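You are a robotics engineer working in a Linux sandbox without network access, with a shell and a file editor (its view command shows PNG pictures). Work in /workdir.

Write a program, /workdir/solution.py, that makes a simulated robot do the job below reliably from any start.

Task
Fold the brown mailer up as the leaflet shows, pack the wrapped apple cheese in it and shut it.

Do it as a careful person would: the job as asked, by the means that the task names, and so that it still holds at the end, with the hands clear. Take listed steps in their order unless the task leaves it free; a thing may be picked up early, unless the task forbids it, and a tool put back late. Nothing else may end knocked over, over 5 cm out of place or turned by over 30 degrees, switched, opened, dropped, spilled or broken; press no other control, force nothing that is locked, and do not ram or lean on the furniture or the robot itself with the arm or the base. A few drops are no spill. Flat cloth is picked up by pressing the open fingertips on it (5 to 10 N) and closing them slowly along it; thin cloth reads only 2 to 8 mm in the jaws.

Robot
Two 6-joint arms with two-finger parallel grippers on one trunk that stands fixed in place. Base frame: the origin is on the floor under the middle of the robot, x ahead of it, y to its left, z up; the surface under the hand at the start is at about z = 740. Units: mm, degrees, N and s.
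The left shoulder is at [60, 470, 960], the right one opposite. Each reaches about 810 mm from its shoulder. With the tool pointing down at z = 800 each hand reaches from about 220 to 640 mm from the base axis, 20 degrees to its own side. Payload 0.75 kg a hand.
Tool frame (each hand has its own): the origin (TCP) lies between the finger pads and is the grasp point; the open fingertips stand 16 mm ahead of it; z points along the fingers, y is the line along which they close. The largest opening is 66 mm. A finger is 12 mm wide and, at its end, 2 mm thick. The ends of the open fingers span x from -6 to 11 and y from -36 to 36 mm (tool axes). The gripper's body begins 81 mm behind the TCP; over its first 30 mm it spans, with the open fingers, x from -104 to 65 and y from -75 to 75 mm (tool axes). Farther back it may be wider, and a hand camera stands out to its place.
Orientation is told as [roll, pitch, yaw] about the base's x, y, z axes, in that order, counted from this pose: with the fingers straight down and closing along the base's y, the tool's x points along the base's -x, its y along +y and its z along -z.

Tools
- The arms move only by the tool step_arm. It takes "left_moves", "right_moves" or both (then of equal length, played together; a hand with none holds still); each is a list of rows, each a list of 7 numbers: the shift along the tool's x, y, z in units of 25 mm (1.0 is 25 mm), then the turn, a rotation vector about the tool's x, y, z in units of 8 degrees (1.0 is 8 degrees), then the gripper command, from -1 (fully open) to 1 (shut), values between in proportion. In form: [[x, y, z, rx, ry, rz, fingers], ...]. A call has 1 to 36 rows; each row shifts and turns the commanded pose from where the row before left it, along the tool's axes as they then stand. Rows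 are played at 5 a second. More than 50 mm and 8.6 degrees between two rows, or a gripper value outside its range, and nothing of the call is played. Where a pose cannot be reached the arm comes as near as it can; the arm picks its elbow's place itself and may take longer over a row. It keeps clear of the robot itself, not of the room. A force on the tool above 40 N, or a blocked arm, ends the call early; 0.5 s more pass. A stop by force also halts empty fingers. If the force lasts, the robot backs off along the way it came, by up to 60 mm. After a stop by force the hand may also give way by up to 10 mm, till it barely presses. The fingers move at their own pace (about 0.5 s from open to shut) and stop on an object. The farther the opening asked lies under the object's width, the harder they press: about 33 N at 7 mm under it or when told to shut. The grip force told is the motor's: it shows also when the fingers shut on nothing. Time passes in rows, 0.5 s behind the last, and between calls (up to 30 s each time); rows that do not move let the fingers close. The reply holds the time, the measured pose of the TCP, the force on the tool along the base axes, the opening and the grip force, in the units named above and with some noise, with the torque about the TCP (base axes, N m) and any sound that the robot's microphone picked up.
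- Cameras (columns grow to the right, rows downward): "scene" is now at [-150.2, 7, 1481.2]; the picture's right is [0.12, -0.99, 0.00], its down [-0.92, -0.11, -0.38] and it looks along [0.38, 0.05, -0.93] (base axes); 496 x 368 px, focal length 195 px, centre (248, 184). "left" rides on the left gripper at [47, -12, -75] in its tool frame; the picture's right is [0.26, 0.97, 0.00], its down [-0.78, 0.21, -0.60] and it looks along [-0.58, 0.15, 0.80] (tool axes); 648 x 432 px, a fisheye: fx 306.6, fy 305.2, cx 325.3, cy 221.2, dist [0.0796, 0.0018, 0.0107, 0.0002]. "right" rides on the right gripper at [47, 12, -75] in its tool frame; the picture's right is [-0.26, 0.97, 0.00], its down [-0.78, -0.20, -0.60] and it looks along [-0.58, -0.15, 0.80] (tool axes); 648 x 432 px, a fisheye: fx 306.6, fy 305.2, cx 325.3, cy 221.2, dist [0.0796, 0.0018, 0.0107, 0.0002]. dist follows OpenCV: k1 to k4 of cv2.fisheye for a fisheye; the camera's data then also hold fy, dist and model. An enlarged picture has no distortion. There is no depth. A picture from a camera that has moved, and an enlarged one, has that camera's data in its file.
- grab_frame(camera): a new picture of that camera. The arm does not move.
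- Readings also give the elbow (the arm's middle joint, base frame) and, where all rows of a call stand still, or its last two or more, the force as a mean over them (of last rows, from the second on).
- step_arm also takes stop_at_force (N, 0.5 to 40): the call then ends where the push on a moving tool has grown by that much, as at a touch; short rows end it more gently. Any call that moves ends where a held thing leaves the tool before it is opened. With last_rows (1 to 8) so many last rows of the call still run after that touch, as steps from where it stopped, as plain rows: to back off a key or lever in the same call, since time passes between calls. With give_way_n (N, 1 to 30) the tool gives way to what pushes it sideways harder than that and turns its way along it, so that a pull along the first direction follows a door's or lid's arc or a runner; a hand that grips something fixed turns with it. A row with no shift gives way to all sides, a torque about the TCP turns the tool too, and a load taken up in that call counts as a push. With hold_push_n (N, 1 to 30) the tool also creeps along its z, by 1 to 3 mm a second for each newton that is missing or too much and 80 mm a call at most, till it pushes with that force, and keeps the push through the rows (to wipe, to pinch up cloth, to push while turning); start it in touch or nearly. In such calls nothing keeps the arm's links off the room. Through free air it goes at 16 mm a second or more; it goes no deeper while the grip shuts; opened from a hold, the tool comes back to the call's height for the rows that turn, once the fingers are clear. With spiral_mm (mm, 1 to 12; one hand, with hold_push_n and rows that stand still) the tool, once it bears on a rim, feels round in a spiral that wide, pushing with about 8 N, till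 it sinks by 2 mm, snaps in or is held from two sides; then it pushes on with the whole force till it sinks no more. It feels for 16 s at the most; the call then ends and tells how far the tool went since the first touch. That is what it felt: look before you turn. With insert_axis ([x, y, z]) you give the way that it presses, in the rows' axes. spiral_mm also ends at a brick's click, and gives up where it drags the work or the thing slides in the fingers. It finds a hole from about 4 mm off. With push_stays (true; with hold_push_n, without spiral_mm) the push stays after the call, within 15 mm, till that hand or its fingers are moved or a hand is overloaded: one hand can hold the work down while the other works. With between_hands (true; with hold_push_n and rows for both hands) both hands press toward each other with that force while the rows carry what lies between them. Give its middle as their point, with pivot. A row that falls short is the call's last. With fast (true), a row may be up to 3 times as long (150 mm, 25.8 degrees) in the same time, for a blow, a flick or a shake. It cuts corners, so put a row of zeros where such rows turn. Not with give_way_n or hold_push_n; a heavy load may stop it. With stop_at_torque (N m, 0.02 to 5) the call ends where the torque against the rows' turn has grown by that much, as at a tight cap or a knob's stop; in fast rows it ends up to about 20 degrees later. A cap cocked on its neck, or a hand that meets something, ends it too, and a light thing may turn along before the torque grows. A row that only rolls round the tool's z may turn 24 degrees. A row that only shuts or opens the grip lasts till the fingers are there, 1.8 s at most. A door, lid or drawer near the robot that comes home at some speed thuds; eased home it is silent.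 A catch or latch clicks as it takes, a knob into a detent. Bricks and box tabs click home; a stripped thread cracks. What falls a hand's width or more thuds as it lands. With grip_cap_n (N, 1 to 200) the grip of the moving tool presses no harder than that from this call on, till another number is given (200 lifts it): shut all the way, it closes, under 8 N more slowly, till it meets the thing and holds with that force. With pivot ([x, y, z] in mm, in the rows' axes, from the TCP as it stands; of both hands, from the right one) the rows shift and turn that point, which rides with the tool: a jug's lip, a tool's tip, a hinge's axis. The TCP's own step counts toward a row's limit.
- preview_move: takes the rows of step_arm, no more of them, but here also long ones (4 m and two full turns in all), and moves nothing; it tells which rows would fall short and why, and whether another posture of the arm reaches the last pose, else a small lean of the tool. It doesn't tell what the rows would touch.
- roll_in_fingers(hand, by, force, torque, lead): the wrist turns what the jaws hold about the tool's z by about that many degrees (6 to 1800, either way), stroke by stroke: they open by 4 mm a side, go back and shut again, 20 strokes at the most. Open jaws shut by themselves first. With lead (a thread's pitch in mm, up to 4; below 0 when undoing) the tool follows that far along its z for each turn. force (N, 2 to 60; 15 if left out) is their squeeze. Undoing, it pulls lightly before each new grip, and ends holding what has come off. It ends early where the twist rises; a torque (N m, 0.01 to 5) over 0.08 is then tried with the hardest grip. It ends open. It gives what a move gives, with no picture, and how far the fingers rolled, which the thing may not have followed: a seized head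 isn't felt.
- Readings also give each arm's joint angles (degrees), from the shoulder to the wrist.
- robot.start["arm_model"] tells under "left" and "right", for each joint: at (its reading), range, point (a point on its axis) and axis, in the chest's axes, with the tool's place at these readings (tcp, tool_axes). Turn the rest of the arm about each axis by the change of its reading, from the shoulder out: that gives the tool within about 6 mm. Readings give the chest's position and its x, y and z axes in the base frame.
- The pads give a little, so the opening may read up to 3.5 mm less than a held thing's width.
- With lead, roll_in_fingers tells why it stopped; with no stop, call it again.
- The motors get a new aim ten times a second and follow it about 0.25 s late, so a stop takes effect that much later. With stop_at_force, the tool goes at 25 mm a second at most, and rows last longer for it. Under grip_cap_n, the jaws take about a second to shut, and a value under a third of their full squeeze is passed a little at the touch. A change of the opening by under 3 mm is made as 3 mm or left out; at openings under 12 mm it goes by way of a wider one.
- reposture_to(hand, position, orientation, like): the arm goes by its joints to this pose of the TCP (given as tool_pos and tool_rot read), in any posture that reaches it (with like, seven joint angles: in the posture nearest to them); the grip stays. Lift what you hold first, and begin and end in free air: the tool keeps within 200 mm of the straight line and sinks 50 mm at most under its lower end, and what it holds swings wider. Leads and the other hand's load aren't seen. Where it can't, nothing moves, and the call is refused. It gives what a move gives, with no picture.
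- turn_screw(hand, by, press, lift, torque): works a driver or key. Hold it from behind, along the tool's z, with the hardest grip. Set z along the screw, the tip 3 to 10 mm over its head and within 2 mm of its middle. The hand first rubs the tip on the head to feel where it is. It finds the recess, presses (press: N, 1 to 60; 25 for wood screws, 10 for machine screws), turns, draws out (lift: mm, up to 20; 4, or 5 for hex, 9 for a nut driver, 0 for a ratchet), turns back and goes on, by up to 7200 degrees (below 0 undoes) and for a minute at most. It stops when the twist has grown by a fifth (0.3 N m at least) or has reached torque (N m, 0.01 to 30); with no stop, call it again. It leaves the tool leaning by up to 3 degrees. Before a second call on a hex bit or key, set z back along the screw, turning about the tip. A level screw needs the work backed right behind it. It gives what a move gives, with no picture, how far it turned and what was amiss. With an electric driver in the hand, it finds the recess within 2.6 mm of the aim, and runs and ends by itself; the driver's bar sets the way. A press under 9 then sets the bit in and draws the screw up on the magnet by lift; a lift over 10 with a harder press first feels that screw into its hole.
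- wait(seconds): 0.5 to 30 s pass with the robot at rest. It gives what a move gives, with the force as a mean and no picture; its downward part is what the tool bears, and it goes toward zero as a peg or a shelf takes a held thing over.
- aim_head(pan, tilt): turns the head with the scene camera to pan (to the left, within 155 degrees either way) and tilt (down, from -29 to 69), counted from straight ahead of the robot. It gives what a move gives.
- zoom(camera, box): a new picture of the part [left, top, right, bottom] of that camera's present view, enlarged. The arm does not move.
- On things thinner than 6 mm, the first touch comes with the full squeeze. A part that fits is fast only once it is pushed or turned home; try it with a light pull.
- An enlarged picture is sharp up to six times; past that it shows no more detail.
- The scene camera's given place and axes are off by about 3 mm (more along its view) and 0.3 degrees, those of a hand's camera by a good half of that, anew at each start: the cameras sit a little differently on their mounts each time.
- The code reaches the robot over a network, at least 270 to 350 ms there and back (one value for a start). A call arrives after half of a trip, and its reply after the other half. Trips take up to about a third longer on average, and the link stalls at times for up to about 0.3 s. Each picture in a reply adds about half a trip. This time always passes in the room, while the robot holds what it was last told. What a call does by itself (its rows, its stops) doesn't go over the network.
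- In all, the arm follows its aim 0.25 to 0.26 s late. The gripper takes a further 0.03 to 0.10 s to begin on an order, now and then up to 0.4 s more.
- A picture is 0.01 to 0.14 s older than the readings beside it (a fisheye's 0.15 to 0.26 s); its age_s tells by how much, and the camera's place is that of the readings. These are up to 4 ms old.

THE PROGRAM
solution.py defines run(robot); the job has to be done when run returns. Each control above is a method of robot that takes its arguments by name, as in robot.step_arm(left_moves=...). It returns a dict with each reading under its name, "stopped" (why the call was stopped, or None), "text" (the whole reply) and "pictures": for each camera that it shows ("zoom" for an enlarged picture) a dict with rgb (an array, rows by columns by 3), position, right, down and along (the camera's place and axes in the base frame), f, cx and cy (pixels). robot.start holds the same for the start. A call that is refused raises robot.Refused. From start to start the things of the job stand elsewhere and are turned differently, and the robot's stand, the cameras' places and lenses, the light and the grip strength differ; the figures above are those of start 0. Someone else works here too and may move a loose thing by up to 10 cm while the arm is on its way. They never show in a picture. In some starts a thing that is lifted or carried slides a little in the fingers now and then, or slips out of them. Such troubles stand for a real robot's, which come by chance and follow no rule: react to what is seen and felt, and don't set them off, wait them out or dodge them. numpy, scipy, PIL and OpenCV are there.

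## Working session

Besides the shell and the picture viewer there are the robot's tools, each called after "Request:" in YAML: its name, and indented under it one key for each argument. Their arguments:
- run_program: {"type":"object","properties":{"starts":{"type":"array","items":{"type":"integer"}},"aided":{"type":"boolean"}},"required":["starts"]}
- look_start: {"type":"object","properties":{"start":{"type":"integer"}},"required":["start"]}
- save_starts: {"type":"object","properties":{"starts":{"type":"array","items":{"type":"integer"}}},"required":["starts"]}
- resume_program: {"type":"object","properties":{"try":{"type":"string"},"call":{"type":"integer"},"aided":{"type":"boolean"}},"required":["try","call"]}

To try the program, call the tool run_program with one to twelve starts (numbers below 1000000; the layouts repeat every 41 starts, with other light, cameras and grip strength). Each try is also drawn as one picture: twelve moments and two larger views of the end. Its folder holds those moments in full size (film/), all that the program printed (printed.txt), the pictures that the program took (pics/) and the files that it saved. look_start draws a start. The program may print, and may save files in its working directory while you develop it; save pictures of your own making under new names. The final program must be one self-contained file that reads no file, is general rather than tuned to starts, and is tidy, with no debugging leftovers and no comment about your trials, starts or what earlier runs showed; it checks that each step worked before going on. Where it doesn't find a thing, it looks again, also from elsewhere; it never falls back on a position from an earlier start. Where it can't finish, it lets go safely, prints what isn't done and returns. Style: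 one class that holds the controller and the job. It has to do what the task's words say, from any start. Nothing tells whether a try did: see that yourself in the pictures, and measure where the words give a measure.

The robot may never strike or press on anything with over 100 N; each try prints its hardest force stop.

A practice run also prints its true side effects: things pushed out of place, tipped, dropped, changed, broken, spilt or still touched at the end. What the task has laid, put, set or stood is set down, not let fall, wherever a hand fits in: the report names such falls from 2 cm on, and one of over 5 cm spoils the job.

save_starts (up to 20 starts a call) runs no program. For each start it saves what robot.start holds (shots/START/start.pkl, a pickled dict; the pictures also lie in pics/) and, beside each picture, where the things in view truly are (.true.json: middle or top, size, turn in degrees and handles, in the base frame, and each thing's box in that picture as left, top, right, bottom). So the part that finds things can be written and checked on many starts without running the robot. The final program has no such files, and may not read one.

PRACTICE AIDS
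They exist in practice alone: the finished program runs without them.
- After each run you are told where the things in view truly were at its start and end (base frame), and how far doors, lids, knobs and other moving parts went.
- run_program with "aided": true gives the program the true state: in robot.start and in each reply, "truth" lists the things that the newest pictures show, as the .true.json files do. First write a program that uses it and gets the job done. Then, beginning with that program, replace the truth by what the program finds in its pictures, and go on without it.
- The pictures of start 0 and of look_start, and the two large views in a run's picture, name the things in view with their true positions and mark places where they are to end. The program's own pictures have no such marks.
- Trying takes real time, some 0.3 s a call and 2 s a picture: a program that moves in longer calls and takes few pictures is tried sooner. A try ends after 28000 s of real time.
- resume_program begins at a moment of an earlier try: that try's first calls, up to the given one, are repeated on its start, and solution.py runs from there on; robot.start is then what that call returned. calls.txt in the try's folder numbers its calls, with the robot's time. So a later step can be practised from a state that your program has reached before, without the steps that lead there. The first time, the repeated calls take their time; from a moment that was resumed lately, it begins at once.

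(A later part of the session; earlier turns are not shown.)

```bash
cd /workdir && sed -n 1,520p core.py
```

```text
"""Fold a roll-end mailer, pack the cheese in it and shut it, with two soft-jointed arms."""
import re
from collections import Counter
from contextlib import suppress

import cv2
import numpy as np
from scipy.optimize import least_squares
from scipy.spatial.transform import Rotation

LEFT, RIGHT = 1, -1
HAND = {LEFT: 'left', RIGHT: 'right'}
TABLE = 740.0                 # height of the table top
HALF = 1.4                    # half the card's thickness
TIP = 16.0                    # from the TCP to the fingertips
OPEN = 66.0                   # largest opening of the fingers


def vec(*values):
    return np.array(values, float)


def turn(x, y, z):
    """Rotation matrix of a rotation vector in degrees."""
    return Rotation.from_rotvec([x, y, z], degrees=True).as_matrix()


def turn_of(matrix):
    return Rotation.from_matrix(matrix).as_rotvec(degrees=True)


def polar(angle):
    return vec(np.cos(np.radians(angle)), np.sin(np.radians(angle)))


# ---------------------------------------------------------------- the arms

DOWN = np.diag([-1.0, 1.0, -1.0])
JOINT_AXES = vec((0, 0, 1), (0, 1, 0), (0, 1, 0), (1, 0, 0), (0, 1, 0), (1, 0, 0))
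JOINT_STEPS = vec((60, -470, 960), (0, 0, 0), (60, 0, 300), (300, 0, 0), (0, 0, 0), (0, 0, 0))
FLANGE = vec((0, 0, 1), (0, 1, 0), (-1, 0, 0))
WRIST_TO_TCP = 199.8
JOINT_LOW = vec(-170, -100, 8, -170, 4, -170)
JOINT_HIGH = vec(170, 68, 174, 170, 122, 170)
STIFFNESS = np.radians(vec(65, 230, 230, 60, 90, 15))            # N m per degree
CALIBRATION_SPREAD = vec(1, 1, 1, 3, 3, 4, 5, 5, 5, 2, 2, 2)     # joint zeros, shift of the arm, shift of its camera


def mirror(side):
    """Takes what is written for the left hand to the given hand."""
    return np.diag([1.0, side, 1.0])


def to_world(place, point, side=LEFT):
    """A point in the frame of a thing on the table, written for its left side, in the robot's frame."""
    return vec(place['x'], place['y'], TABLE) + point @ mirror(side) @ turn(0, 0, -place['heading'])


def from_world(place, point, side=LEFT):
    return (point - vec(place['x'], place['y'], TABLE)) @ turn(0, 0, place['heading']) @ mirror(side)


def distance(place, other):
    return np.hypot(place['x'] - other['x'], place['y'] - other['y'])


def aim(azimuth, dip, roll=0, lean=0):
    """Tool axes pointing to azimuth, dip below level, rolled about z, then leant about the closing line."""
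    return turn(0, 0, azimuth) @ turn(0, dip - 90, 0) @ DOWN @ turn(0, 0, roll) @ turn(0, lean, 0)


def arm_chain(side, joints):
    """TCP, tool axes, and the origin and axis of each joint."""
    point, axes, origins, hinges = np.zeros(3), np.eye(3), [], []
    rotations = Rotation.from_rotvec(JOINT_AXES * (joints - vec(0, 0, 90, 0, 0, 0))[:, None], degrees=True)
    for step, axis, rotation in zip(JOINT_STEPS, JOINT_AXES, rotations.as_matrix()):
        point = point + axes @ step
        origins.append(point)
        hinges.append(axes @ axis)
        axes = axes @ rotation
    flip = mirror(-side)
    return (flip @ (point + axes[:, 0] * WRIST_TO_TCP), flip @ axes @ FLANGE @ flip,
            origins @ flip, -side * (hinges @ flip))


def arm_joints(side, point, axes):
    """Joint angles for a tool pose, or None where the arm does not reach it."""
    flip = mirror(-side)
    axes = flip @ axes @ flip
    wrist = flip @ point - axes[:, 2] * WRIST_TO_TCP - JOINT_STEPS[0]
    upper, fore = np.linalg.norm(JOINT_STEPS[2]), JOINT_STEPS[3, 0]
    cosine = (wrist @ wrist - upper ** 2 - fore ** 2) / (2 * upper * fore)
    if abs(cosine) > 1:
        return None
    bend, crook = np.arccos(cosine), np.arctan2(JOINT_STEPS[2, 0], JOINT_STEPS[2, 2])
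    lift = np.arctan2(np.hypot(*wrist[:2]), wrist[2]) - np.arctan2(fore * np.sin(bend), upper + fore * cosine)
    first = np.degrees([np.arctan2(wrist[1], wrist[0]), lift - crook, bend + crook])
    rest = (turn(0, 0, first[0]) @ turn(0, first[1] + first[2] - 90, 0)).T @ axes @ FLANGE.T
    joints = np.r_[first, np.degrees([np.arctan2(rest[1, 0], -rest[2, 0]), np.arccos(np.clip(rest[0, 0], -1, 1)),
                                      np.arctan2(rest[0, 1], rest[0, 2])])]
    return joints if (joints > JOINT_LOW).all() and (joints < JOINT_HIGH).all() else None


def servo_lead(side, joints, sense, force):
    """How far the joints' aim must lead them against sag, friction and a force exerted by the fingertips."""
    point, axes, origins, hinges = arm_chain(side, joints)

    def torque(at, load):
        return np.cross(hinges, at - origins) @ load / 1000

    weight = (torque(origins[2], vec(0, 0, 9.8)) * (np.arange(6) < 2) + torque(origins[3], vec(0, 0, 2.9))
              + torque(point + axes @ vec(-10, 0, -110), vec(0, 0, 8.8)))
    friction = vec(0.3, 0.1 * abs(weight[1]), 0.62, 0.25, 0.3, 0.4)
    return (weight * vec(0, 0.15, 0.16, 0.4, 0.4, 0) + friction * sense
            + torque(point + axes[:, 2] * TIP, force) / STIFFNESS)


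def lowest_corner(point, axes, opening):
    """Height over the table of the gripper's lowest corner: fingertip, knuckle, rail or camera."""
    corners = vec((6, opening / 2, TIP), (27, opening / 2 + 31, -56), (18, 75, -77))
    corners = np.r_[corners, corners * (-1, 1, 1), vec((-104, 22, -81), (65, 21, -68))]
    return (point + np.r_[corners, corners * (1, -1, 1)] @ axes.T)[:, 2].min() - TABLE


def row_between(start, end):
    """The row of step_arm that leads from one commanded pose and opening to the next."""
    shift, twist = (end[0] - start[0]) @ start[1], turn_of(start[1].T @ end[1])
    return [*(shift / 25).tolist(), *(twist / 8).tolist(), float(np.clip(1 - 2 * end[2] / OPEN, -1, 1))]


# ---------------------------------------------------------------- the blank
# Mailer frame: origin under the middle of the base, x toward the lid, y to the left.

def cut_blank():
    """For each panel: its parent, a point and the axis of its crease, and its outline in the flat blank."""
    def whole(half):
        return half + [(x, -y) for x, y in half[::-1]]

    panels = {
        'base': (None, (0, 0, 0), (0, 0, 1), whole([(-61.5, 98.2), (61.5, 98.2)])),
        'front': ('base', (-61.5, 0, 0), (0, 1, 0),
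                  whole([(-113.5, 1), (-116.5, 8), (-124.5, 11.5), (-124.5, 95), (-61.5, 95)])),
        'back': ('base', (61.5, 0, 0), (0, -1, 0), whole([(61.5, 95), (124.4, 95)])),
        'lid': ('back', (124.4, 0, 0), (0, -1, 0), whole([(124.4, 87), (244.1, 87)])),
        'tuck': ('lid', (244.1, 0, 0), (0, -1, 0),
                 whole([(244.1, 82.5), (284, 82.5), (293, 80), (299.6, 73.5), (302, 64.5)]))}
    ear = [(65, 95), (65, 148), (68.5, 152), (107, 152), (120, 128), (122, 95)]
    flaps = [
        ('front ear', 'front', [(-x, y) for x, y in ear]),
        ('back ear', 'back', ear),
        ('outer', 'base', [(-63, 98.2), (-63, 161.4), (63, 161.4), (63, 98.2)]),
        ('top', '{} outer', [(-58.5, 161.4), (-58.5, 168.1), (58.5, 168.1), (58.5, 161.4)]),
        ('inner', '{} top', [(-58.5, 168.1), (-56, 229), (-45, 229), (-43, 232), (-22, 232), (-20, 229), (20, 229),
                             (22, 232), (43, 232), (45, 229), (56, 229), (58.5, 168.1)]),
        ('wing', 'lid', [(126.4, 87), (128.4, 95), (133.4, 105), (141.3, 115), (152.5, 125), (178.5, 141),
                         (219.5, 141), (238, 87)])]
    for side, hand in HAND.items():
        for name, parent, outline in flaps:
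            panels[f'{hand} {name}'] = (parent.format(hand), (0, side * outline[0][1], 0), (side, 0, 0),
                                        [(x, side * y) for x, y in outline])
    return panels


def trace_blank():
    """Points along all panel edges with their outward normals and panels, and a stencil of each panel."""
    points, normals, owners, stencils = [], [], [], []
    for index, (_, _, _, outline) in enumerate(BLANK.values()):
        outline = vec(*outline)
        if cv2.contourArea(outline.astype('f4'), True) < 0:
            outline = outline[::-1]
        stencil = np.zeros(STENCIL_SIZE, np.uint8)
        cv2.fillPoly(stencil, [np.round((outline + STENCIL_ORIGIN)[:, ::-1] * 32).astype('i4')], 1, shift=4)
        stencils.append(stencil)
        for start, end in zip(outline, np.roll(outline, -1, 0)):
            length = np.linalg.norm(end - start)
            count = int(length / 5)
            for share in (np.arange(count) + 0.5) / max(count, 1):
                points.append([*(start + share * (end - start)), 0])
                normals.append(np.cross([*(end - start), 0], (0, 0, 1)) / length)
                owners.append(index)
    return vec(*points), vec(*normals), np.array(owners), stencils


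BLANK = cut_blank()
PANELS = list(BLANK)
STENCIL_ORIGIN, STENCIL_SIZE = vec(140, 250), (920, 1000)       # two cells to the millimetre
EDGE_POINTS, EDGE_NORMALS, EDGE_PANELS, STENCILS = trace_blank()


def panel_frames(mailer):
    """Axes and origins that take each panel from the flat blank to where it is; mailer holds place and angles."""
    axes, origins = [], []
    for name, (parent, point, axis, _) in BLANK.items():
        if parent is None:
            axes.append(turn(0, 0, mailer['heading']))
            origins.append(vec(mailer['x'], mailer['y'], TABLE + HALF))
        else:
            above, fold = PANELS.index(parent), turn(*vec(*axis) * mailer.get(name, 0))
            axes.append(axes[above] @ fold)
            origins.append(origins[above] + axes[above] @ (point - fold @ point))
    return vec(*axes), vec(*origins)


def panel_frame(panel, angles):
    """Axes and origin that take one panel from the flat blank to its place in the mailer frame."""
    axes, origins = panel_frames({**angles, 'x': 0, 'y': 0, 'heading': 0})
    return axes[PANELS.index(panel)], origins[PANELS.index(panel)] - vec(0, 0, TABLE)


def spot(panel, point, angles):
    """Where a point of the flat blank (its z counted from the card's middle) gets to in the mailer frame."""
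    axes, origin = panel_frame(panel, angles)
    return axes @ point + origin


def first_hits(frames, eye, targets):
    """For rays from the eye through the targets: the first panel met (-1 for none) and how far before the target."""
    rays = targets - eye
    nearest, met = np.full(len(rays), np.inf), np.full(len(rays), -1)
    for index, (axes, origin) in enumerate(zip(*frames)):
        start, way = (eye - origin) @ axes, rays @ axes
        share = -start[2] / np.where(abs(way[:, 2]) < 1e-9, 1e-9, way[:, 2])
        cell = np.round((start[:2] + share[:, None] * way[:, :2] + STENCIL_ORIGIN) * 2)
        cell = np.clip(cell, 0, vec(*STENCIL_SIZE) - 1).astype(int)
        hit = (share > 0) & (share < nearest) & (STENCILS[index][cell[:, 0], cell[:, 1]] > 0)
        nearest[hit], met[hit] = share[hit], index
    return met, (1 - nearest) * np.linalg.norm(rays, axis=1)


def panel_edges(frames, eye):
    """The edge points as seen from the eye (on the rim that bounds the card), their normals and tangents."""
    axes, origins = frames[0][EDGE_PANELS], frames[1][EDGE_PANELS]
    points = np.einsum('nij,nj->ni', axes, EDGE_POINTS) + origins
    normals, faces = np.einsum('nij,nj->ni', axes, EDGE_NORMALS), axes[:, :, 2]
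    rim = -np.sign(((points - eye) * faces).sum(1) * ((points - eye) * normals).sum(1))
    return points + HALF * rim[:, None] * faces, normals, np.cross(faces, normals)


# ---------------------------------------------------------------- pictures

def make_view(picture):
    """A picture's camera, its colours with the cast taken out by the green table, and masks of card, wrap and table."""
    rgb = cv2.GaussianBlur(np.asarray(picture['rgb'], 'f4'), (0, 0), 0.8) + 4
    red, green, blue = rgb.transpose(2, 0, 1)
    light, redness, yellowness = rgb.mean(2), (red - green) / (red + green), (green - blue) / (green + blue)
    greenish = (redness < -0.02) & (yellowness > 0) & (light > 60)
    if greenish.mean() > 0.02:
        redness -= np.clip(np.median(redness[greenish]) + 0.07, -0.03, 0.03)
    table = (redness < -0.033) & (yellowness > -0.02)
    bright = np.median(light[table]) if table.any() else 128
    return {'eye': vec(*picture['position']), 'axes': vec(picture['right'], picture['down'], picture['along']).T,
            'focus': vec(picture['f'], picture.get('fy') or picture['f']), 'centre': vec(picture['cx'], picture['cy']),
            'fisheye': picture.get('dist'), 'light': light, 'table': (table & (light > 0.3 * bright)).astype('f4'),
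            'card': ((redness > 0.03) & (yellowness > 0.05)).astype('f4'), 'card cue': redness,
            'wrap': ((redness > -0.033) & (rgb.max(2) > 0.7 * bright)).astype('f4'), 'wrap cue': redness + 0.08 * np.log(light)}


def shifted(view, about, change):
    """The view with its camera shifted by change[:3] and turned by change[3:] about a point."""
    rotation = turn(*change[3:])
    return {**view, 'eye': about + change[:3] + rotation @ (view['eye'] - about), 'axes': rotation @ view['axes']}


def project(view, points):
    local = (points - view['eye']) @ view['axes']
    if view['fisheye'] is None:
        scale = 1 / np.maximum(local[..., 2], 1e-3)
    else:
        radius = np.maximum(np.hypot(local[..., 0], local[..., 1]), 1e-9)
        angle = np.arctan2(radius, local[..., 2])
        scale = angle * np.polyval([*view['fisheye'][::-1], 1], angle ** 2) / radius
    return local[..., :2] * scale[..., None] * view['focus'] + view['centre']


def sample(image, pixels):
    """The image's values at these pixels, zero outside it."""
    grid = np.clip(pixels.reshape(-1, pixels.shape[-2], 2), -9, 9999).astype('f4')
    values = cv2.remap(image, grid, None, cv2.INTER_LINEAR, borderMode=cv2.BORDER_CONSTANT, borderValue=0)
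    return values.reshape(pixels.shape[:-1] + image.shape[2:])


def across(view, points, normals, tangents):
    """Pixels of edge points and the picture's unit directions that lead outward across the edge."""
    pixels = project(view, points)
    outward = (project(view, points + tangents * 0.2) - pixels)[:, ::-1] * (1, -1)
    outward *= np.sign(((project(view, points + normals * 0.2) - pixels) * outward).sum(1))[:, None]
    return pixels, outward / (np.linalg.norm(outward, axis=1)[:, None] + 1e-9)


def find_rims(view, inside, pixels, outward, span):
    """Across each edge point: how far off the thing ends and the table begins, and whether it was found."""
    steps = np.arange(-span - 4, span + 4.1, 0.5)
    lines = pixels[:, None] + steps[None, :, None] * outward[:, None]
    thing, table, cue = (sample(view[name], lines) for name in (inside, 'table', inside + ' cue'))
    strength = np.minimum(thing[:, :-16], table[:, 16:]) * (cue[:, 6:-10] - cue[:, 10:-6])
    best = (strength * np.exp(-0.5 * (steps[8:-8] / span) ** 2)).argmax(1)
    return steps[8:-8][best], strength[np.arange(len(best)), best] > 0.025


def fit_edges(pixels_of, measure, spread, spans, start=None):
    """Fits parameters, held near zero by their spread, so that modelled edges fall on the picture's edges.

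    Returns them, their information matrix, and how many edge points agree and were found.
    """
    values = np.zeros(len(spread)) if start is None else vec(*start)
    prior = np.diag(1 / np.square(spread))
    for span in spans:
        chosen, outward, offsets = measure(values, span)
        pixels = pixels_of(values)[chosen]
        slopes = np.stack([((pixels_of(values + 0.01 * unit)[chosen] - pixels) * outward).sum(1) / 0.01
                           for unit in np.eye(len(values))], 1)
        step, noise = np.zeros(len(values)), max(span / 5, 0.8)
        for _ in range(6):
            weights = 0.25 / (noise ** 2 + (offsets - slopes @ step) ** 2)
            information = slopes.T @ (slopes * weights[:, None]) + prior
            step = np.linalg.solve(information, slopes.T @ (weights * offsets) - prior @ values)
        values = values + step
    return values, information, int((abs(offsets - slopes @ step) < 1.5).sum()), len(offsets)


def fit_camera(view, mailer, about, spread, span):
    """The shift and turn of a camera that lay the mailer's outline on its picture."""
    frames = panel_frames(mailer)
    points, normals, tangents = panel_edges(frames, view['eye'])
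    free = first_hits(frames, view['eye'], points + 3 * normals)[0] < 0
    points, normals, tangents = points[free], normals[free], tangents[free]

    def pixels_of(change):
        return project(shifted(view, about, change), points)

    def measure(change, reach):
        pixels, outward = across(shifted(view, about, change), points, normals, tangents)
        offsets, found = find_rims(view, 'card', pixels, outward, reach)
        return found, outward[found], offsets[found]

    spans = [max(round(span * share), 4) for share in (1, 1, 0.8, 0.6, 0.4, 0.25, 0.15, 0.1, 0, 0)]
    return fit_edges(pixels_of, measure, spread, spans)


MAP_CELL = 4.0
MAP_X, MAP_Y = np.meshgrid(np.arange(-100, 1100, MAP_CELL), np.arange(-800, 900, MAP_CELL), indexing='ij')


def table_map(view, mask, height=0):
    """One of the view's masks as seen from straight above."""
    return sample(view[mask], project(view, np.stack([MAP_X, MAP_Y, np.full_like(MAP_X, TABLE + height)], -1)))


def match_shape(evidence, outlines, headings, allowed):
    """Where in the allowed cells a flat shape with table all round it matches a map best, and how well (1 at best)."""
    reach, best = int((max(np.linalg.norm(outline, axis=1).max() for outline in outlines) + 25) / MAP_CELL), (None, -1)
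    for heading in headings:
        shape = np.zeros((2 * reach + 1,) * 2, np.uint8)
        for outline in outlines:
            corners = outline @ turn(0, 0, heading)[:2, :2].T / MAP_CELL + reach
            cv2.fillPoly(shape, [np.round(corners[:, ::-1]).astype('i4')], 1)
        border = cv2.dilate(shape, np.ones((11, 11), np.uint8)) - shape
        pattern = (shape / shape.sum() - border / border.sum()).astype('f4') / 2
        score = cv2.filter2D(evidence, -1, pattern, borderType=cv2.BORDER_CONSTANT) * allowed
        cell = np.unravel_index(score.argmax(), score.shape)
        if score[cell] > best[1]:
            best = {'x': MAP_X[cell], 'y': MAP_Y[cell], 'heading': float(heading)}, score[cell]
    return best


def match_blank(view):
    outlines = [vec(*panel[3]) for panel in BLANK.values()]
    return match_shape(table_map(view, 'card') - table_map(view, 'table'), outlines, range(-180, 180, 4),
                       (MAP_X > 120) & (MAP_X < 650))


CHEESE = vec(120, 55, 32)
CHEESE_ROUNDING = 0.6         # how far its rounded edges lie inside a sharp block's


def match_cheese(view, mailer, near=None):
    outline = vec((1, 1), (1, -1), (-1, -1), (-1, 1)) * (CHEESE[:2] + 8) / 2
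    evidence = table_map(view, 'wrap', CHEESE[2] / 2) - table_map(view, 'table', CHEESE[2] / 2)
    cells = np.stack([MAP_X.ravel(), MAP_Y.ravel(), np.full(MAP_X.size, TABLE + CHEESE[2] / 2)], 1)
    evidence[first_hits(panel_frames(mailer), view['eye'], cells)[0].reshape(MAP_X.shape) >= 0] = -0.5
    allowed = (MAP_X > 180) & (MAP_X < 760) & (MAP_Y > -650) & (MAP_Y < 250)
    if near:
        allowed &= np.hypot(MAP_X - near['x'], MAP_Y - near['y']) < 140
    return match_shape(evidence, [outline], range(-90, 90, 5), allowed)


def fit_cheese(view, cheese, span):
    """Lays the outline of the cheese on its picture; also tells how many edge points agree."""
    eye, points, normals, tangents = from_world(cheese, view['eye']) - vec(0, 0, CHEESE[2] / 2), [], [], []
    for along in range(3):
        first, second = np.delete(np.eye(3), along, 0)
        for one, other in ((first, second), (first, -second), (-first, second), (-first, -second)):
            corner = (one + other) * CHEESE / 2
            if ((eye - corner) @ one > 0) != ((eye - corner) @ other > 0):
                for offset in np.arange(6 - CHEESE[along] / 2, CHEESE[along] / 2 - 5, 3):
                    points.append(corner - CHEESE_ROUNDING * (one + other) + np.eye(3)[along] * offset
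                                  + vec(0, 0, CHEESE[2] / 2))
                    normals.append(one + other)
                    tangents.append(np.eye(3)[along])

    def placed(change):
        return {name: cheese[name] + step for name, step in zip(('x', 'y', 'heading'), change)}

    def pixels_of(change):
        return project(view, to_world(placed(change), vec(*points)))

    def measure(change, reach):
        back = turn(0, 0, -placed(change)['heading'])
        pixels, outward = across(view, to_world(placed(change), vec(*points)), normals @ back, tangents @ back)
        offsets, found = find_rims(view, 'wrap', pixels, outward, reach)
        return found, outward[found], offsets[found]

    change, _, agree, _ = fit_edges(pixels_of, measure, vec(15, 15, 8), [span, span, span // 2, 6, 5])
    return placed(change), agree


# ---------------------------------------------------------------- the job

ROBOT = {'x': 0.0, 'y': 0.0, 'heading': 0.0}
FLAT_PLACE = {'x': 304.0, 'y': 35.0, 'heading': 0.0}     # where the base lies while the blank is flat
WORK_X = 397.0                # and how far ahead of the arms once the lid is off the table
STANDBY = (0, 270, 120), aim(-90, 60, -90)
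CHEESE_HOLD = 10.0            # height of the fingertips on the cheese
WALL_GRIP, WALL_LEAN = -31.0, -8.0     # where and how leant the fingers work on a side wall, to clear the lid
WALL_TOP_AXES = aim(-90, 52, -90)
GENTLE = 6.0                  # squeeze that leaves no dent


class Stopped(Exception):
    """A step was cut short."""


class MailerJob:
    """Controls the two arms and does the job with them."""

    def __init__(self, robot):
        self.robot = robot
        self.readings = robot.start
        self.scene = make_view(robot.start['pictures']['scene'])
        self.scene_error = (np.zeros(3), np.zeros(6))
        self.mailer = self.cheese = None
        self.waiting = self.work_place = None                       # where the cheese waits and the mailer is folded
        self.packed = False
        self.heard = ''
        self.calibration = {side: np.zeros(12) for side in HAND}
        self.sightings = {side: [] for side in HAND}
        self.command = {}                                           # pose that each arm was last told
        self.joints = {}                                            # joint angles that each arm is meant to have
        self.sense = {side: np.zeros(6) for side in HAND}           # which way each joint last turned
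        self.trim = {side: np.zeros(6) for side in HAND}
        self.load = {side: np.zeros(3) for side in HAND}
        self.opening = {side: OPEN for side in HAND}

    # ------------------------------------------------------------ readings

    def call(self, tool, **arguments):
        try:
            reply = getattr(self.robot, tool)(**arguments)
        except self.robot.Refused as refusal:
            raise Stopped(f'{tool} was refused') from refusal
        self.heard += ' '.join(re.findall('heard: .*', reply['text']))
        if 'left_tool_pos' in reply:
            self.readings = reply
        return reply

    def read(self, side, name):
        return np.array(self.readings[f'{HAND[side]}_{name}'], float)

    def read_pose(self, side):
        return self.read(side, 'tool_pos'), Rotation.from_euler('xyz', self.read(side, 'tool_rot'), True).as_matrix() @ DOWN

    def read_joints(self, side):
        return np.delete(self.read(side, 'joint angles'), 2)

    def true_pose(self, side, joints=None, calibration=None):
        joints = self.read_joints(side) if joints is None else joints
        calibration = self.calibration[side] if calibration is None else calibration
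        point, axes = arm_chain(side, joints + calibration[:6])[:2]
        return point + calibration[6:9], axes

    def joints_for(self, side, point, axes):
        joints = arm_joints(side, point - self.calibration[side][6:9], axes)
        if joints is None:
            raise Stopped(f'the {HAND[side]} hand cannot reach {np.round(point)}')
        return joints - self.calibration[side][:6]

    # ------------------------------------------------------------ motion

    def at(self, side, point, axes, opening=0, finger=0, force=(0, 0, 0), free=False, place=None):
        """A waypoint that puts a fingertip (1 or -1; 0 for between them) at a point of the mailer frame.

        It is written for the left hand; force is what the tip is to exert; free ones are reached by the joints.
        """
        place = place or self.mailer
        frame = turn(0, 0, place['heading']) @ mirror(side)
        tool = frame @ axes @ mirror(side)
        tip = to_world(place, point, side)
        return {'point': tip - tool @ vec(0, side * finger * opening / 2, TIP), 'tip': tip, 'axes': tool,
                'opening': opening, 'force': frame @ force, 'free': free}

    def fingertip(self, side, finger=0, place=None):
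        """Where a fingertip truly is, in the mailer frame as written for the left hand."""
        point, axes = self.true_pose(side)
        tip = point + axes @ vec(0, side * finger * self.read(side, 'width') / 2, TIP)
        return from_world(place or self.mailer, tip, side)

    def plan(self, side, way, pace):
        """Joint angles, opening and force for each row of a way; it sinks slowly near the table and never into it."""
        joints, opening, force, steps = self.joints[side], self.opening[side], self.load[side], []
        for goal in way:
            point, axes = self.true_pose(side, joints)
            end = self.joints_for(side, goal['point'], goal['axes'])
            twist, height = turn_of(axes.T @ goal['axes']), lowest_corner(goal['point'], goal['axes'], goal['opening'])
            if height < min(-6, lowest_corner(point, axes, opening)):
                raise Stopped(f'the {HAND[side]} hand would meet the table')
            count = 1 + int(max(np.linalg.norm(goal['point'] - point) / pace, np.linalg.norm(twist) / min(6.5, pace / 2),
                                np.linalg.norm(goal['force'] - force) / 5, goal['free'] * abs(end - joints).max() / 9,
                                (height < 70) * (point - goal['point'])[2] / 13))
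            for share in np.arange(1, count + 1) / count:
                between = joints + share * (end - joints) if goal['free'] else self.joints_for(
```

```bash
cd /workdir && sed -n 520,960p core.py
```

```text
                between = joints + share * (end - joints) if goal['free'] else self.joints_for(
                    side, point + share * (goal['point'] - point), axes @ turn(*share * twist))
                steps.append((between, opening + share * (goal['opening'] - opening),
                              force + share * (goal['force'] - force)))
            joints, opening, force = end, goal['opening'], goal['force']
        return steps

    def poses_for(self, side, joints, opening, force):
        """The commanded poses (mostly one) and openings that take an arm on to these joint angles."""
        self.sense[side] = np.clip(self.sense[side] + (joints - self.joints[side]) / 0.15, -1, 1)
        lead = servo_lead(side, joints, self.sense[side], force) + self.trim[side]
        point, axes = arm_chain(side, joints + lead)[:2]
        last_point, last_axes = self.command[side]
        twist = turn_of(last_axes.T @ axes)
        count = 1 + int(max(np.linalg.norm(point - last_point) / 48, np.linalg.norm(twist) / 8.4))
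        self.command[side] = point, axes
        self.joints[side], self.opening[side], self.load[side] = joints, opening, force
        return [(last_point + share * (point - last_point), last_axes @ turn(*share * twist), opening)
                for share in np.arange(1, count + 1) / count]

    def move(self, ways, pace=25, rest=0, **options):
        """Plays a list of waypoints for each hand named; pace is the length of a row."""
        plans = {side: self.plan(side, way, pace) for side, way in ways.items()}
        for side in ways:
            self.trim[side] = np.zeros(6)
        self.play(plans, rest, **options)

    def play(self, plans, rest=0, carrying=False, **options):
        """Sends the rows. Card that slips off a finger ends a call too, but only a lost load ends the move."""
        poses = {side: [(*self.command[side], self.opening[side])] for side in plans}
        for index in range(max(map(len, plans.values())) + rest):
            for side, steps in plans.items():
                poses[side] += self.poses_for(side, *steps[min(index, len(steps) - 1)])
            total = max(map(len, poses.values())) - 1
            for way in poses.values():
                way += way[-1:] * (total + 1 - len(way))
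        done = 0
        while done < total:
            reply = self.call('step_arm', **options, **{
                HAND[side] + '_moves': [row_between(*pair) for pair in zip(way[done:done + 36], way[done + 1:])]
                for side, way in poses.items()})
            short = re.search(r'out of reach.*?row (\d+).*?short by ([\d.]+) mm', reply['text'])
            slipped = re.search(r'(?:row (\d+).*)?held thing', str(reply['stopped']))
            if not reply['stopped'] and not short:
                done += 36
                continue
            try:
                if not (slipped and not carrying or not reply['stopped'] and float(short[2]) < 2):
                    raise Stopped(reply['stopped'] or 'a pose was out of reach')
                done = min(done + int((slipped or short)[1] or 36), total)
                for side in HAND:
                    self.command_pose(side, *(poses[side][done][:2] if side in poses else self.command[side]))
            except Stopped:
                self.resume_from_readings()
                raise

    def resume_from_readings(self):
        """After a stop the arms are told to stay where they are."""
        for side in HAND:
            self.command[side], self.joints[side] = self.read_pose(side), self.read_joints(side)
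            self.load[side], self.trim[side] = np.zeros(3), np.zeros(6)

    def settle(self, *sides, within=1.5):
        """Trims the command of hands in free air until they stand where they are meant to."""
        for _ in range(3):
            plans = {}
            for side in sides:
                meant, found = self.true_pose(side, self.joints[side])[0], self.true_pose(side)[0]
                if np.linalg.norm(meant - found) > within:
                    miss = self.joints[side] - self.read_joints(side)
                    miss[3::2] = 0
                    self.sense[side] = np.where(abs(miss) > 0.15, np.sign(miss), self.sense[side])
                    self.trim[side] = self.trim[side] + 0.6 * miss
                    plans[side] = [(self.joints[side], self.opening[side], self.load[side])]
            if not plans:
                return
            self.play(plans)

    def command_pose(self, side, point, axes):
        """Commands a pose outright, which after a stop makes the command known again."""
        joints = arm_joints(side, point, axes)
        self.call('reposture_to', hand=HAND[side], position=list(point),
                  orientation=list(Rotation.from_matrix(axes @ DOWN).as_euler('xyz', True)),
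                  like=list(np.insert(self.read_joints(side) if joints is None else joints, 2, 0)))

    def reposture(self, side, point, axes):
        """Takes a hand by its joints to a pose as read."""
        self.command_pose(side, point, axes)
        self.command[side], self.joints[side] = (point, axes), arm_joints(side, point, axes)
        self.load[side], self.trim[side] = np.zeros(3), np.zeros(6)

    # ------------------------------------------------------------ looking

    def zoom(self, point, size):
        """An enlarged scene picture, size millimetres wide, round a point."""
        middle = project(self.scene, point)
        half = self.scene['focus'][0] * size / 2 / ((point - self.scene['eye']) @ self.scene['axes'][:, 2]) * vec(1, 0.742)
        limit = vec(*self.scene['light'].shape[::-1])
        middle = np.clip(middle, half, limit - half)
        reply = self.call('zoom', camera='scene', box=[int(value) for value in np.r_[middle - half, middle + half]])
        return shifted(make_view(reply['pictures']['zoom']), *self.scene_error)

    def survey(self):
        """A new picture of the whole table."""
        self.scene = make_view(self.call('grab_frame', camera='scene')['pictures']['scene'])
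        return shifted(self.scene, *self.scene_error)

    def find_blank(self, level=False):
        """Finds the flat blank; with level, it also serves to set the scene camera's height and tilt right."""
        self.mailer, score = match_blank(self.survey())
        view = self.zoom(to_world(self.mailer, (85, 0, 0)), 680)
        about = to_world(self.mailer, (0, 0, 0))
        spread = vec(12, 12, 6, 0.3, 0.3, 4) if level else vec(12, 12, 0.01, 0.001, 0.001, 4)
        change, _, agree, _ = fit_camera(view, self.mailer, about, spread, 14)
        self.mailer = {'x': about[0] - change[0], 'y': about[1] - change[1], 'heading': self.mailer['heading'] - change[5]}
        if level:
            self.scene_error = to_world(self.mailer, (0, 0, 0)), change * vec(0, 0, 1, 1, 1, 0)
        return score > 0.35 and agree > 80

    def find_cheese(self):
        """Finds the cheese on the table: near where it was last, else anywhere within reach."""
        view = self.survey()
        for near in (self.cheese, None):
            rough, score = match_cheese(view, self.mailer, near)
            if score > 0.3:
                seen, agree = fit_cheese(self.zoom(to_world(rough, (0, 0, 16)), 380), rough, 24)
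                print('cheese', score * 100, agree, seen)
                if agree > 40:
                    self.cheese = seen
                    return True
        return False

    def hand_view(self, side):
        """A hand's picture, with the camera placed as the calibration has it, and its mount on the tool."""
        view = make_view(self.call('grab_frame', camera=HAND[side])['pictures'][HAND[side]])
        point, axes = self.read_pose(side)
        mount = (view['eye'] - point) @ axes, axes.T @ view['axes']
        eye, axes = self.camera_pose(side, self.read_joints(side), mount, self.calibration[side])
        return {**view, 'eye': eye, 'axes': axes}, mount

    def camera_pose(self, side, joints, mount, calibration):
        point, axes = self.true_pose(side, joints, calibration)
        return point + axes @ (mount[0] + calibration[9:]), axes @ mount[1]

    def sight(self, side):
        """Finds from the blank in a hand's picture where that hand truly is, and refits the arm's calibration."""
        view, mount = self.hand_view(side)
        about, doubt = self.true_pose(side)[0], 1 / (1 + len(self.sightings[side]))
        change, information, agree, found = fit_camera(view, self.mailer, about, vec(10, 10, 10, 4, 4, 4), 12 + 45 * doubt)
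        if agree < 60 or agree < 0.8 * found:
            return False
        seen = shifted(view, about, change)
        spread = np.linalg.inv(information) + np.diag(vec(0.7, 0.7, 0.7, 0.15, 0.15, 0.15) ** 2)
        self.sightings[side].append((self.read_joints(side), mount, seen['eye'], seen['axes'], about - view['eye'],
                                     np.linalg.inv(np.linalg.cholesky(spread))))
        self.calibration[side] = least_squares(lambda values: self.sighting_errors(side, values), self.calibration[side],
                                               loss='soft_l1', f_scale=2).x
        return True

    def sighting_errors(self, side, calibration):
        errors = [calibration / CALIBRATION_SPREAD]
        for joints, mount, seen_eye, seen_axes, lever, weight in self.sightings[side]:
            eye, axes = self.camera_pose(side, joints, mount, calibration)
            rotation = axes @ seen_axes.T
            errors.append(weight @ np.r_[eye - seen_eye + rotation @ lever - lever, turn_of(rotation)])
        return np.concatenate(errors)

    # ------------------------------------------------------------ common moves

    def reaches(self, side, *way):
        return all(arm_joints(side, goal['point'] - self.calibration[side][6:9], goal['axes']) is not None for goal in way)

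    def rest_way(self, side):
        return [self.at(side, (280, 470, 200), aim(0, 90), OPEN, free=True, place=ROBOT)]

    def press(self, points, axes, force, opening=0, finger=0):
        """Sets fingertips down, each hand on its point of the card, and presses there; tells where they stand."""
        def go(rise, push, pace=25):
            self.move({side: [self.at(side, point + vec(0, 0, rise), axes[side], opening, finger, (0, 0, -push))]
                       for side, point in points.items()}, pace)

        points = {side: vec(*point, 2 * HALF + 6.5 * abs(axes[side][2, 0])) for side, point in points.items()}
        go(5, 0)
        self.settle(*points)
        go(0, 6, 4)
        for side in points:
            points[side] = self.fingertip(side, finger)
            goal = self.at(side, points[side], axes[side], opening, finger)
            self.joints[side] = self.joints_for(side, goal['point'], goal['axes'])
        go(0, force)
        return points

    def squeeze(self, sides, opening, cap=200):
        self.play({side: [(self.joints[side], opening, self.load[side])] for side in sides}, rest=3, grip_cap_n=cap)

    def lift(self, *sides, height=40, back=0):
        """Takes hands straight up, and back along their fingers."""
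        poses = {side: self.true_pose(side) for side in sides}
        self.move({side: [{'point': point + share * (vec(0, 0, height) - back * axes[:, 2]), 'axes': axes,
                           'opening': self.opening[side], 'force': np.zeros(3), 'free': False} for share in (0.05, 1)]
                   for side, (point, axes) in poses.items()})

    # ------------------------------------------------------------ making room

    def get_ready(self):
        """Takes both hands out of the view and finds the blank, the cheese and the places to work at."""
        for side in HAND:
            goal = self.rest_way(side)[0]
            self.reposture(side, goal['point'], goal['axes'])
        self.call('aim_head', pan=5, tilt=60)
        if not self.find_blank(level=True):
            raise Stopped('the blank was not found')
        if not self.find_cheese():
            raise Stopped('the cheese was not found')
        self.choose_places()

    def choose_places(self):
        """Where on the free table the blank is to lie, and where the cheese is to wait."""
        view = shifted(self.scene, *self.scene_error)
        cells = np.stack([MAP_X, MAP_Y, np.full_like(MAP_X, TABLE)], -1)
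        free = table_map(view, 'table') > 0.5
        free |= first_hits(panel_frames(self.mailer), view['eye'], cells.reshape(-1, 3))[0].reshape(free.shape) >= 0
        free |= (abs(from_world(self.cheese, cells)[..., :2] - (12, 0)) < (88, 50)).all(-1)
        free = cv2.morphologyEx(free.astype(np.uint8), cv2.MORPH_CLOSE, np.ones((5, 5), np.uint8))
        room = cv2.erode(free, np.ones((int(160 / MAP_CELL), int(130 / MAP_CELL)), np.uint8)) > 0
        room &= (MAP_Y < -215) & (MAP_X < 610) & ((MAP_X > 570) | (MAP_Y < -420))
        if not room.any():
            raise Stopped('there is no room for the cheese')
        cell = np.unravel_index(np.where(room, np.hypot(MAP_X - 590, MAP_Y + 310), np.inf).argmin(), room.shape)
        self.waiting = {'x': MAP_X[cell], 'y': MAP_Y[cell], 'heading': 0.0}

    def sight_from_afar(self, side):
        """A first calibration of a hand, from wherever it can see the blank."""
        shoulder = JOINT_STEPS[0, :2] * (1, -side)
        way = vec(self.mailer['x'] + 40, self.mailer['y']) - shoulder
        place = {**self.mailer, 'heading': np.degrees(np.arctan2(way[1], way[0]))}
        for offset in range(60, 400, 30):
            goal = self.at(side, (-offset, 0, 150), aim(0, 80), OPEN, free=True, place=place)
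            if self.reaches(side, goal):
                self.move({side: [goal]}, pace=45)
                if self.find_blank() and self.sight(side):
                    return
        raise Stopped(f'the {HAND[side]} hand does not see the blank')

    def grasp_cheese(self):
        """Looks at the cheese from just above until it lies as expected, takes it by its long sides; gives the grip."""
        for _ in range(5):
            place = self.cheese
            grip = aim(0, np.interp(place['x'], (220, 310), (108, 80)))
            self.move({RIGHT: [self.at(RIGHT, (0, 0, 110), grip, OPEN, free=True, place=place),
                               self.at(RIGHT, (0, 0, 55), grip, OPEN, place=place)]}, pace=35)
            self.settle(RIGHT)
            view = self.hand_view(RIGHT)[0]
            seen, agree = fit_cheese(view, place, 40)
            if agree < 30:
                self.lift(RIGHT, height=100)
                self.move({RIGHT: self.rest_way(RIGHT)}, pace=45)
                self.find_cheese()
                continue
            self.cheese = seen
            print('hand', agree, distance(seen, place))
            if distance(seen, place) > 20:
                continue
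            self.move({RIGHT: [self.at(RIGHT, (0, 0, 42), grip, OPEN, place=seen)]})
            self.settle(RIGHT, within=1.2)
            self.move({RIGHT: [self.at(RIGHT, (0, 0, CHEESE_HOLD), grip, OPEN, place=seen)]}, pace=10)
            self.squeeze([RIGHT], 0, GENTLE)
            if self.holds_cheese():
                return grip
            self.squeeze([RIGHT], OPEN)
            self.lift(RIGHT, height=70)
        raise Stopped('the cheese could not be taken')

    def holds_cheese(self):
        return abs(self.read(RIGHT, 'width') - CHEESE[1]) < 7

    def clear_cheese(self):
        """Moves the cheese, close over the table, to where it is out of the way of the folding."""
        if not self.sightings[RIGHT]:
            self.sight_from_afar(RIGHT)
        for _ in range(4):
            grip, start = self.grasp_cheese(), self.cheese
            corner = {**start, 'y': min(start['y'], self.waiting['y']), 'heading': 0}
            self.move({RIGHT: [self.at(RIGHT, (0, 0, CHEESE_HOLD + height), grip, force=(0, 0, 2.5), place=place)
                               for place, height in ((start, 10), (corner, 10), (self.waiting, 10))]}, pace=20)
            self.move({RIGHT: [self.at(RIGHT, (0, 0, CHEESE_HOLD - 1), grip, place=self.waiting)]}, pace=5)
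            self.squeeze([RIGHT], OPEN)
            self.cheese = self.waiting
            self.lift(RIGHT, height=70)
            self.move({RIGHT: self.rest_way(RIGHT)}, pace=45)
            if self.find_cheese() and distance(self.cheese, self.waiting) < 30:
                return
        raise Stopped('the cheese could not be moved aside')

    def sliding_axes(self, points):
        """Two hands lean apart; a single one trails behind its way."""
        lean = -40 if len(points) == 2 else 40
        return {side: turn(0, 0, -side * self.mailer['heading'] * 0.7) @ aim(lean, 81, lean) for side in points}

    def slide(self, points, axes, stations):
        """Draws the mailer over the table, by way of these places, with the fingertips that press on it."""
        keys, last = ('x', 'y', 'heading'), self.mailer
        for station in stations:
            start, end = (vec(*map(place.get, keys)) for place in (last, station))
            for values in np.linspace(start, end, 2 + int(np.linalg.norm((end - start) * (1, 1, 2.4)) / 70))[1:]:
                place, ways = dict(zip(keys, values)), {}
                for side, point in points.items():
                    point[2] = self.fingertip(side)[2]
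                    way = from_world(place, to_world(last, point, side), side) - point
                    ways[side] = [self.at(side, point, axes[side], force=-4 * way / max(np.linalg.norm(way), 8) - (0, 0, 10), place=place)]
                self.move(ways, pace=15)
                self.note_crease(points, 0)
                last = place
        self.mailer = {**self.mailer, **last}
        self.lift(*points, height=70)

    def place_blank(self):
        """Draws the blank to the middle with the left hand and squares it up with both."""
        for _ in range(7):
            self.find_blank()
            off = distance(self.mailer, FLAT_PLACE)
            if off < 14 and abs(self.mailer['heading']) < 3:
                return
            if off > 90:
                points = {LEFT: (max(np.clip(80 + self.mailer['heading'], 55, 115), min(350 - self.mailer['x'], 150)), 10)}
            else:
                points = {side: (np.clip(side * self.mailer['heading'] * 3, 0, 95), 130) for side in HAND}
            self.move({side: [self.at(side, (*point, 110), self.sliding_axes(points)[side], OPEN, free=True)]
                       for side, point in points.items()}, pace=45)
            before = self.mailer
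            self.find_blank()
            if distance(self.mailer, before) > 10 or not all([self.sight(side) for side in points]):
                continue
            axes, nearer = self.sliding_axes(points), {**self.mailer, 'x': FLAT_PLACE['x'] + 15}
            self.move({side: [self.at(side, (*point, 28), axes[side])] for side, point in points.items()})
            self.slide(self.press(points, axes, 10), axes,
                       [FLAT_PLACE] if len(points) == 2 else [nearer, {**nearer, 'y': FLAT_PLACE['y']}])
            self.lift(*points)
        raise Stopped('the blank could not be laid in the middle')

    def calibrate(self):
        """Shows the blank to both hands in the postures that they will work in."""
        for point, axes in (((0, 140, 100), aim(-90, 85, -90)), ((0, 150, 70), aim(-90, 60, -90)),
                            ((0, 230, 60), aim(-90, 40, -90)), ((120, 170, 80), aim(-75, 45, -100)),
                            ((-10, 150, 110), aim(-20, 75, 10))):
            self.move({side: [self.at(side, point, axes, OPEN, free=True)] for side in HAND}, pace=40)
            self.find_blank()
            for side in HAND:
                self.sight(side)
        if min(map(len, self.sightings.values())) < 4:
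            raise Stopped('the hands could not be calibrated')
        ahead = max(self.true_pose(side)[0][0] - self.read_pose(side)[0][0] for side in HAND)
        self.work_place = {'x': WORK_X + max(ahead, -4), 'y': 0.0, 'heading': 0.0}
        self.stand_by()

    # ------------------------------------------------------------ folding

    def angle(self, name, side=None):
        return self.mailer.get(f'{HAND[side]} {name}' if side else name, 0)

    def stand_by(self, *sides):
        self.move({side: [self.at(side, *STANDBY, OPEN, free=True)] for side in sides or HAND}, pace=45)

    def recover(self):
        """After a stop: lets go, draws both hands back and up, and makes their commands known again."""
        self.resume_from_readings()
        for side in HAND:
            width = self.read(side, 'width')
            self.opening[side] = min(width + 14, OPEN) if width > 1 else 0
        self.play({side: [(self.joints[side], self.opening[side], self.load[side])] for side in HAND}, rest=3, grip_cap_n=200)
        for side in sorted(HAND, key=lambda side: -self.true_pose(side)[0][2]):
            for height, back in ((4, 25), (0, 30), (35, 0), (35, 0), (35, 0)):
                with suppress(Stopped):
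                    if self.true_pose(side)[0][2] < TABLE + (220 if back else 150):
                        self.lift(side, height=height, back=back)
            goal = self.at(side, *STANDBY, place=self.work_place) if self.work_place else self.rest_way(side)[0]
            self.reposture(side, goal['point'], goal['axes'])

    def hold(self, side, point, dip, opening, force=18):
        """Holds the mailer down with two fingertips."""
        axes = aim(-90, dip)
        self.move({side: [self.at(side, (point[0], point[1] + 40, 85), axes, opening, free=True),
                          self.at(side, (*point, 25), axes, opening)]}, pace=40)
        self.press({side: point}, {side: axes}, force, opening)

    def let_go(self, side):
        self.lift(side, height=30)
        point = self.fingertip(side)
        self.move({side: [self.at(side, point + vec(0, 30, 50), aim(-90, 55), self.opening[side]),
                          self.at(side, *STANDBY, OPEN, free=True)]}, pace=40)

    def crease(self, side, heel, outward, upright, angle=45):
        """Lifts a flat flap: one fingertip presses by its crease, the other grips its edge, and the hand tips over."""
        outward = vec(*outward, 0)
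        finger = -int(np.sign(upright[:, 1] @ outward))

        def tipped(by):
            return turn(*by * np.cross(outward, (0, 0, 1))) @ upright

        def tip_over(*angles):
            width = self.read(side, 'width')
            self.move({side: [{**self.at(side, heel, tipped(by), width, finger, (0, 0, -17)), 'opening': 0}
                              for by in angles]}, pace=10)

        self.move({side: [self.at(side, (*heel, 70), tipped(-1.9), OPEN, finger, free=True)]}, pace=40)
        self.press({side: heel}, {side: tipped(-1.9)}, 17, OPEN, finger)
        self.note_crease([side], finger)
        self.squeeze([side], 0, 10)
        heel = self.fingertip(side, finger)
        self.note_crease([side], finger)
        tip_over(-1.9, -1.9, -1.2, -0.7, 0, 1, 3, 7)
        self.note_crease([side], finger)
        if self.read(side, 'width') > 52:
            while angle > 30 and not self.reaches(side, self.at(side, heel, tipped(angle + 3), 57, finger)):
                angle -= 2
            tip_over(20, angle, angle, angle)
            self.note_crease([side], finger, True)
            tip_over(20)
        self.squeeze([side], OPEN)
        self.lift(side, height=70)
        self.stand_by(side)

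    def note_crease(self, *a): pass

    def crease_inner_wall(self, side):
        self.crease(side, (0, 169), (0, 1), aim(0, 90))

    def crease_back_ear(self):
        self.crease(LEFT, (88, 92), (0, 1), aim(0, 83))

    def crease_front_wall(self):
        self.crease(LEFT, (-64, 76), (-1, 0), aim(-90, 90))

    def behind_lid(self, side, angle, inset=72):
        axes = aim(np.interp(angle, (45, 90, 150), (-96, -110, -100)), np.interp(angle, (45, 100, 150), (16, 16, 36)),
                   np.interp(angle, (45, 100), (-35, 0)))
        return self.against(side, 'lid', (np.interp(angle, (70, 130), (150, 138)), inset), {'back': angle}, axes)

    def swing_back_wall(self, side, peak, last, push, dwell=2):
        first = self.angle('back') - 12
        self.move({side: [{**self.behind_lid(side, first + 5, 190), 'free': True}, self.behind_lid(side, first, 160)]}, pace=40)
```

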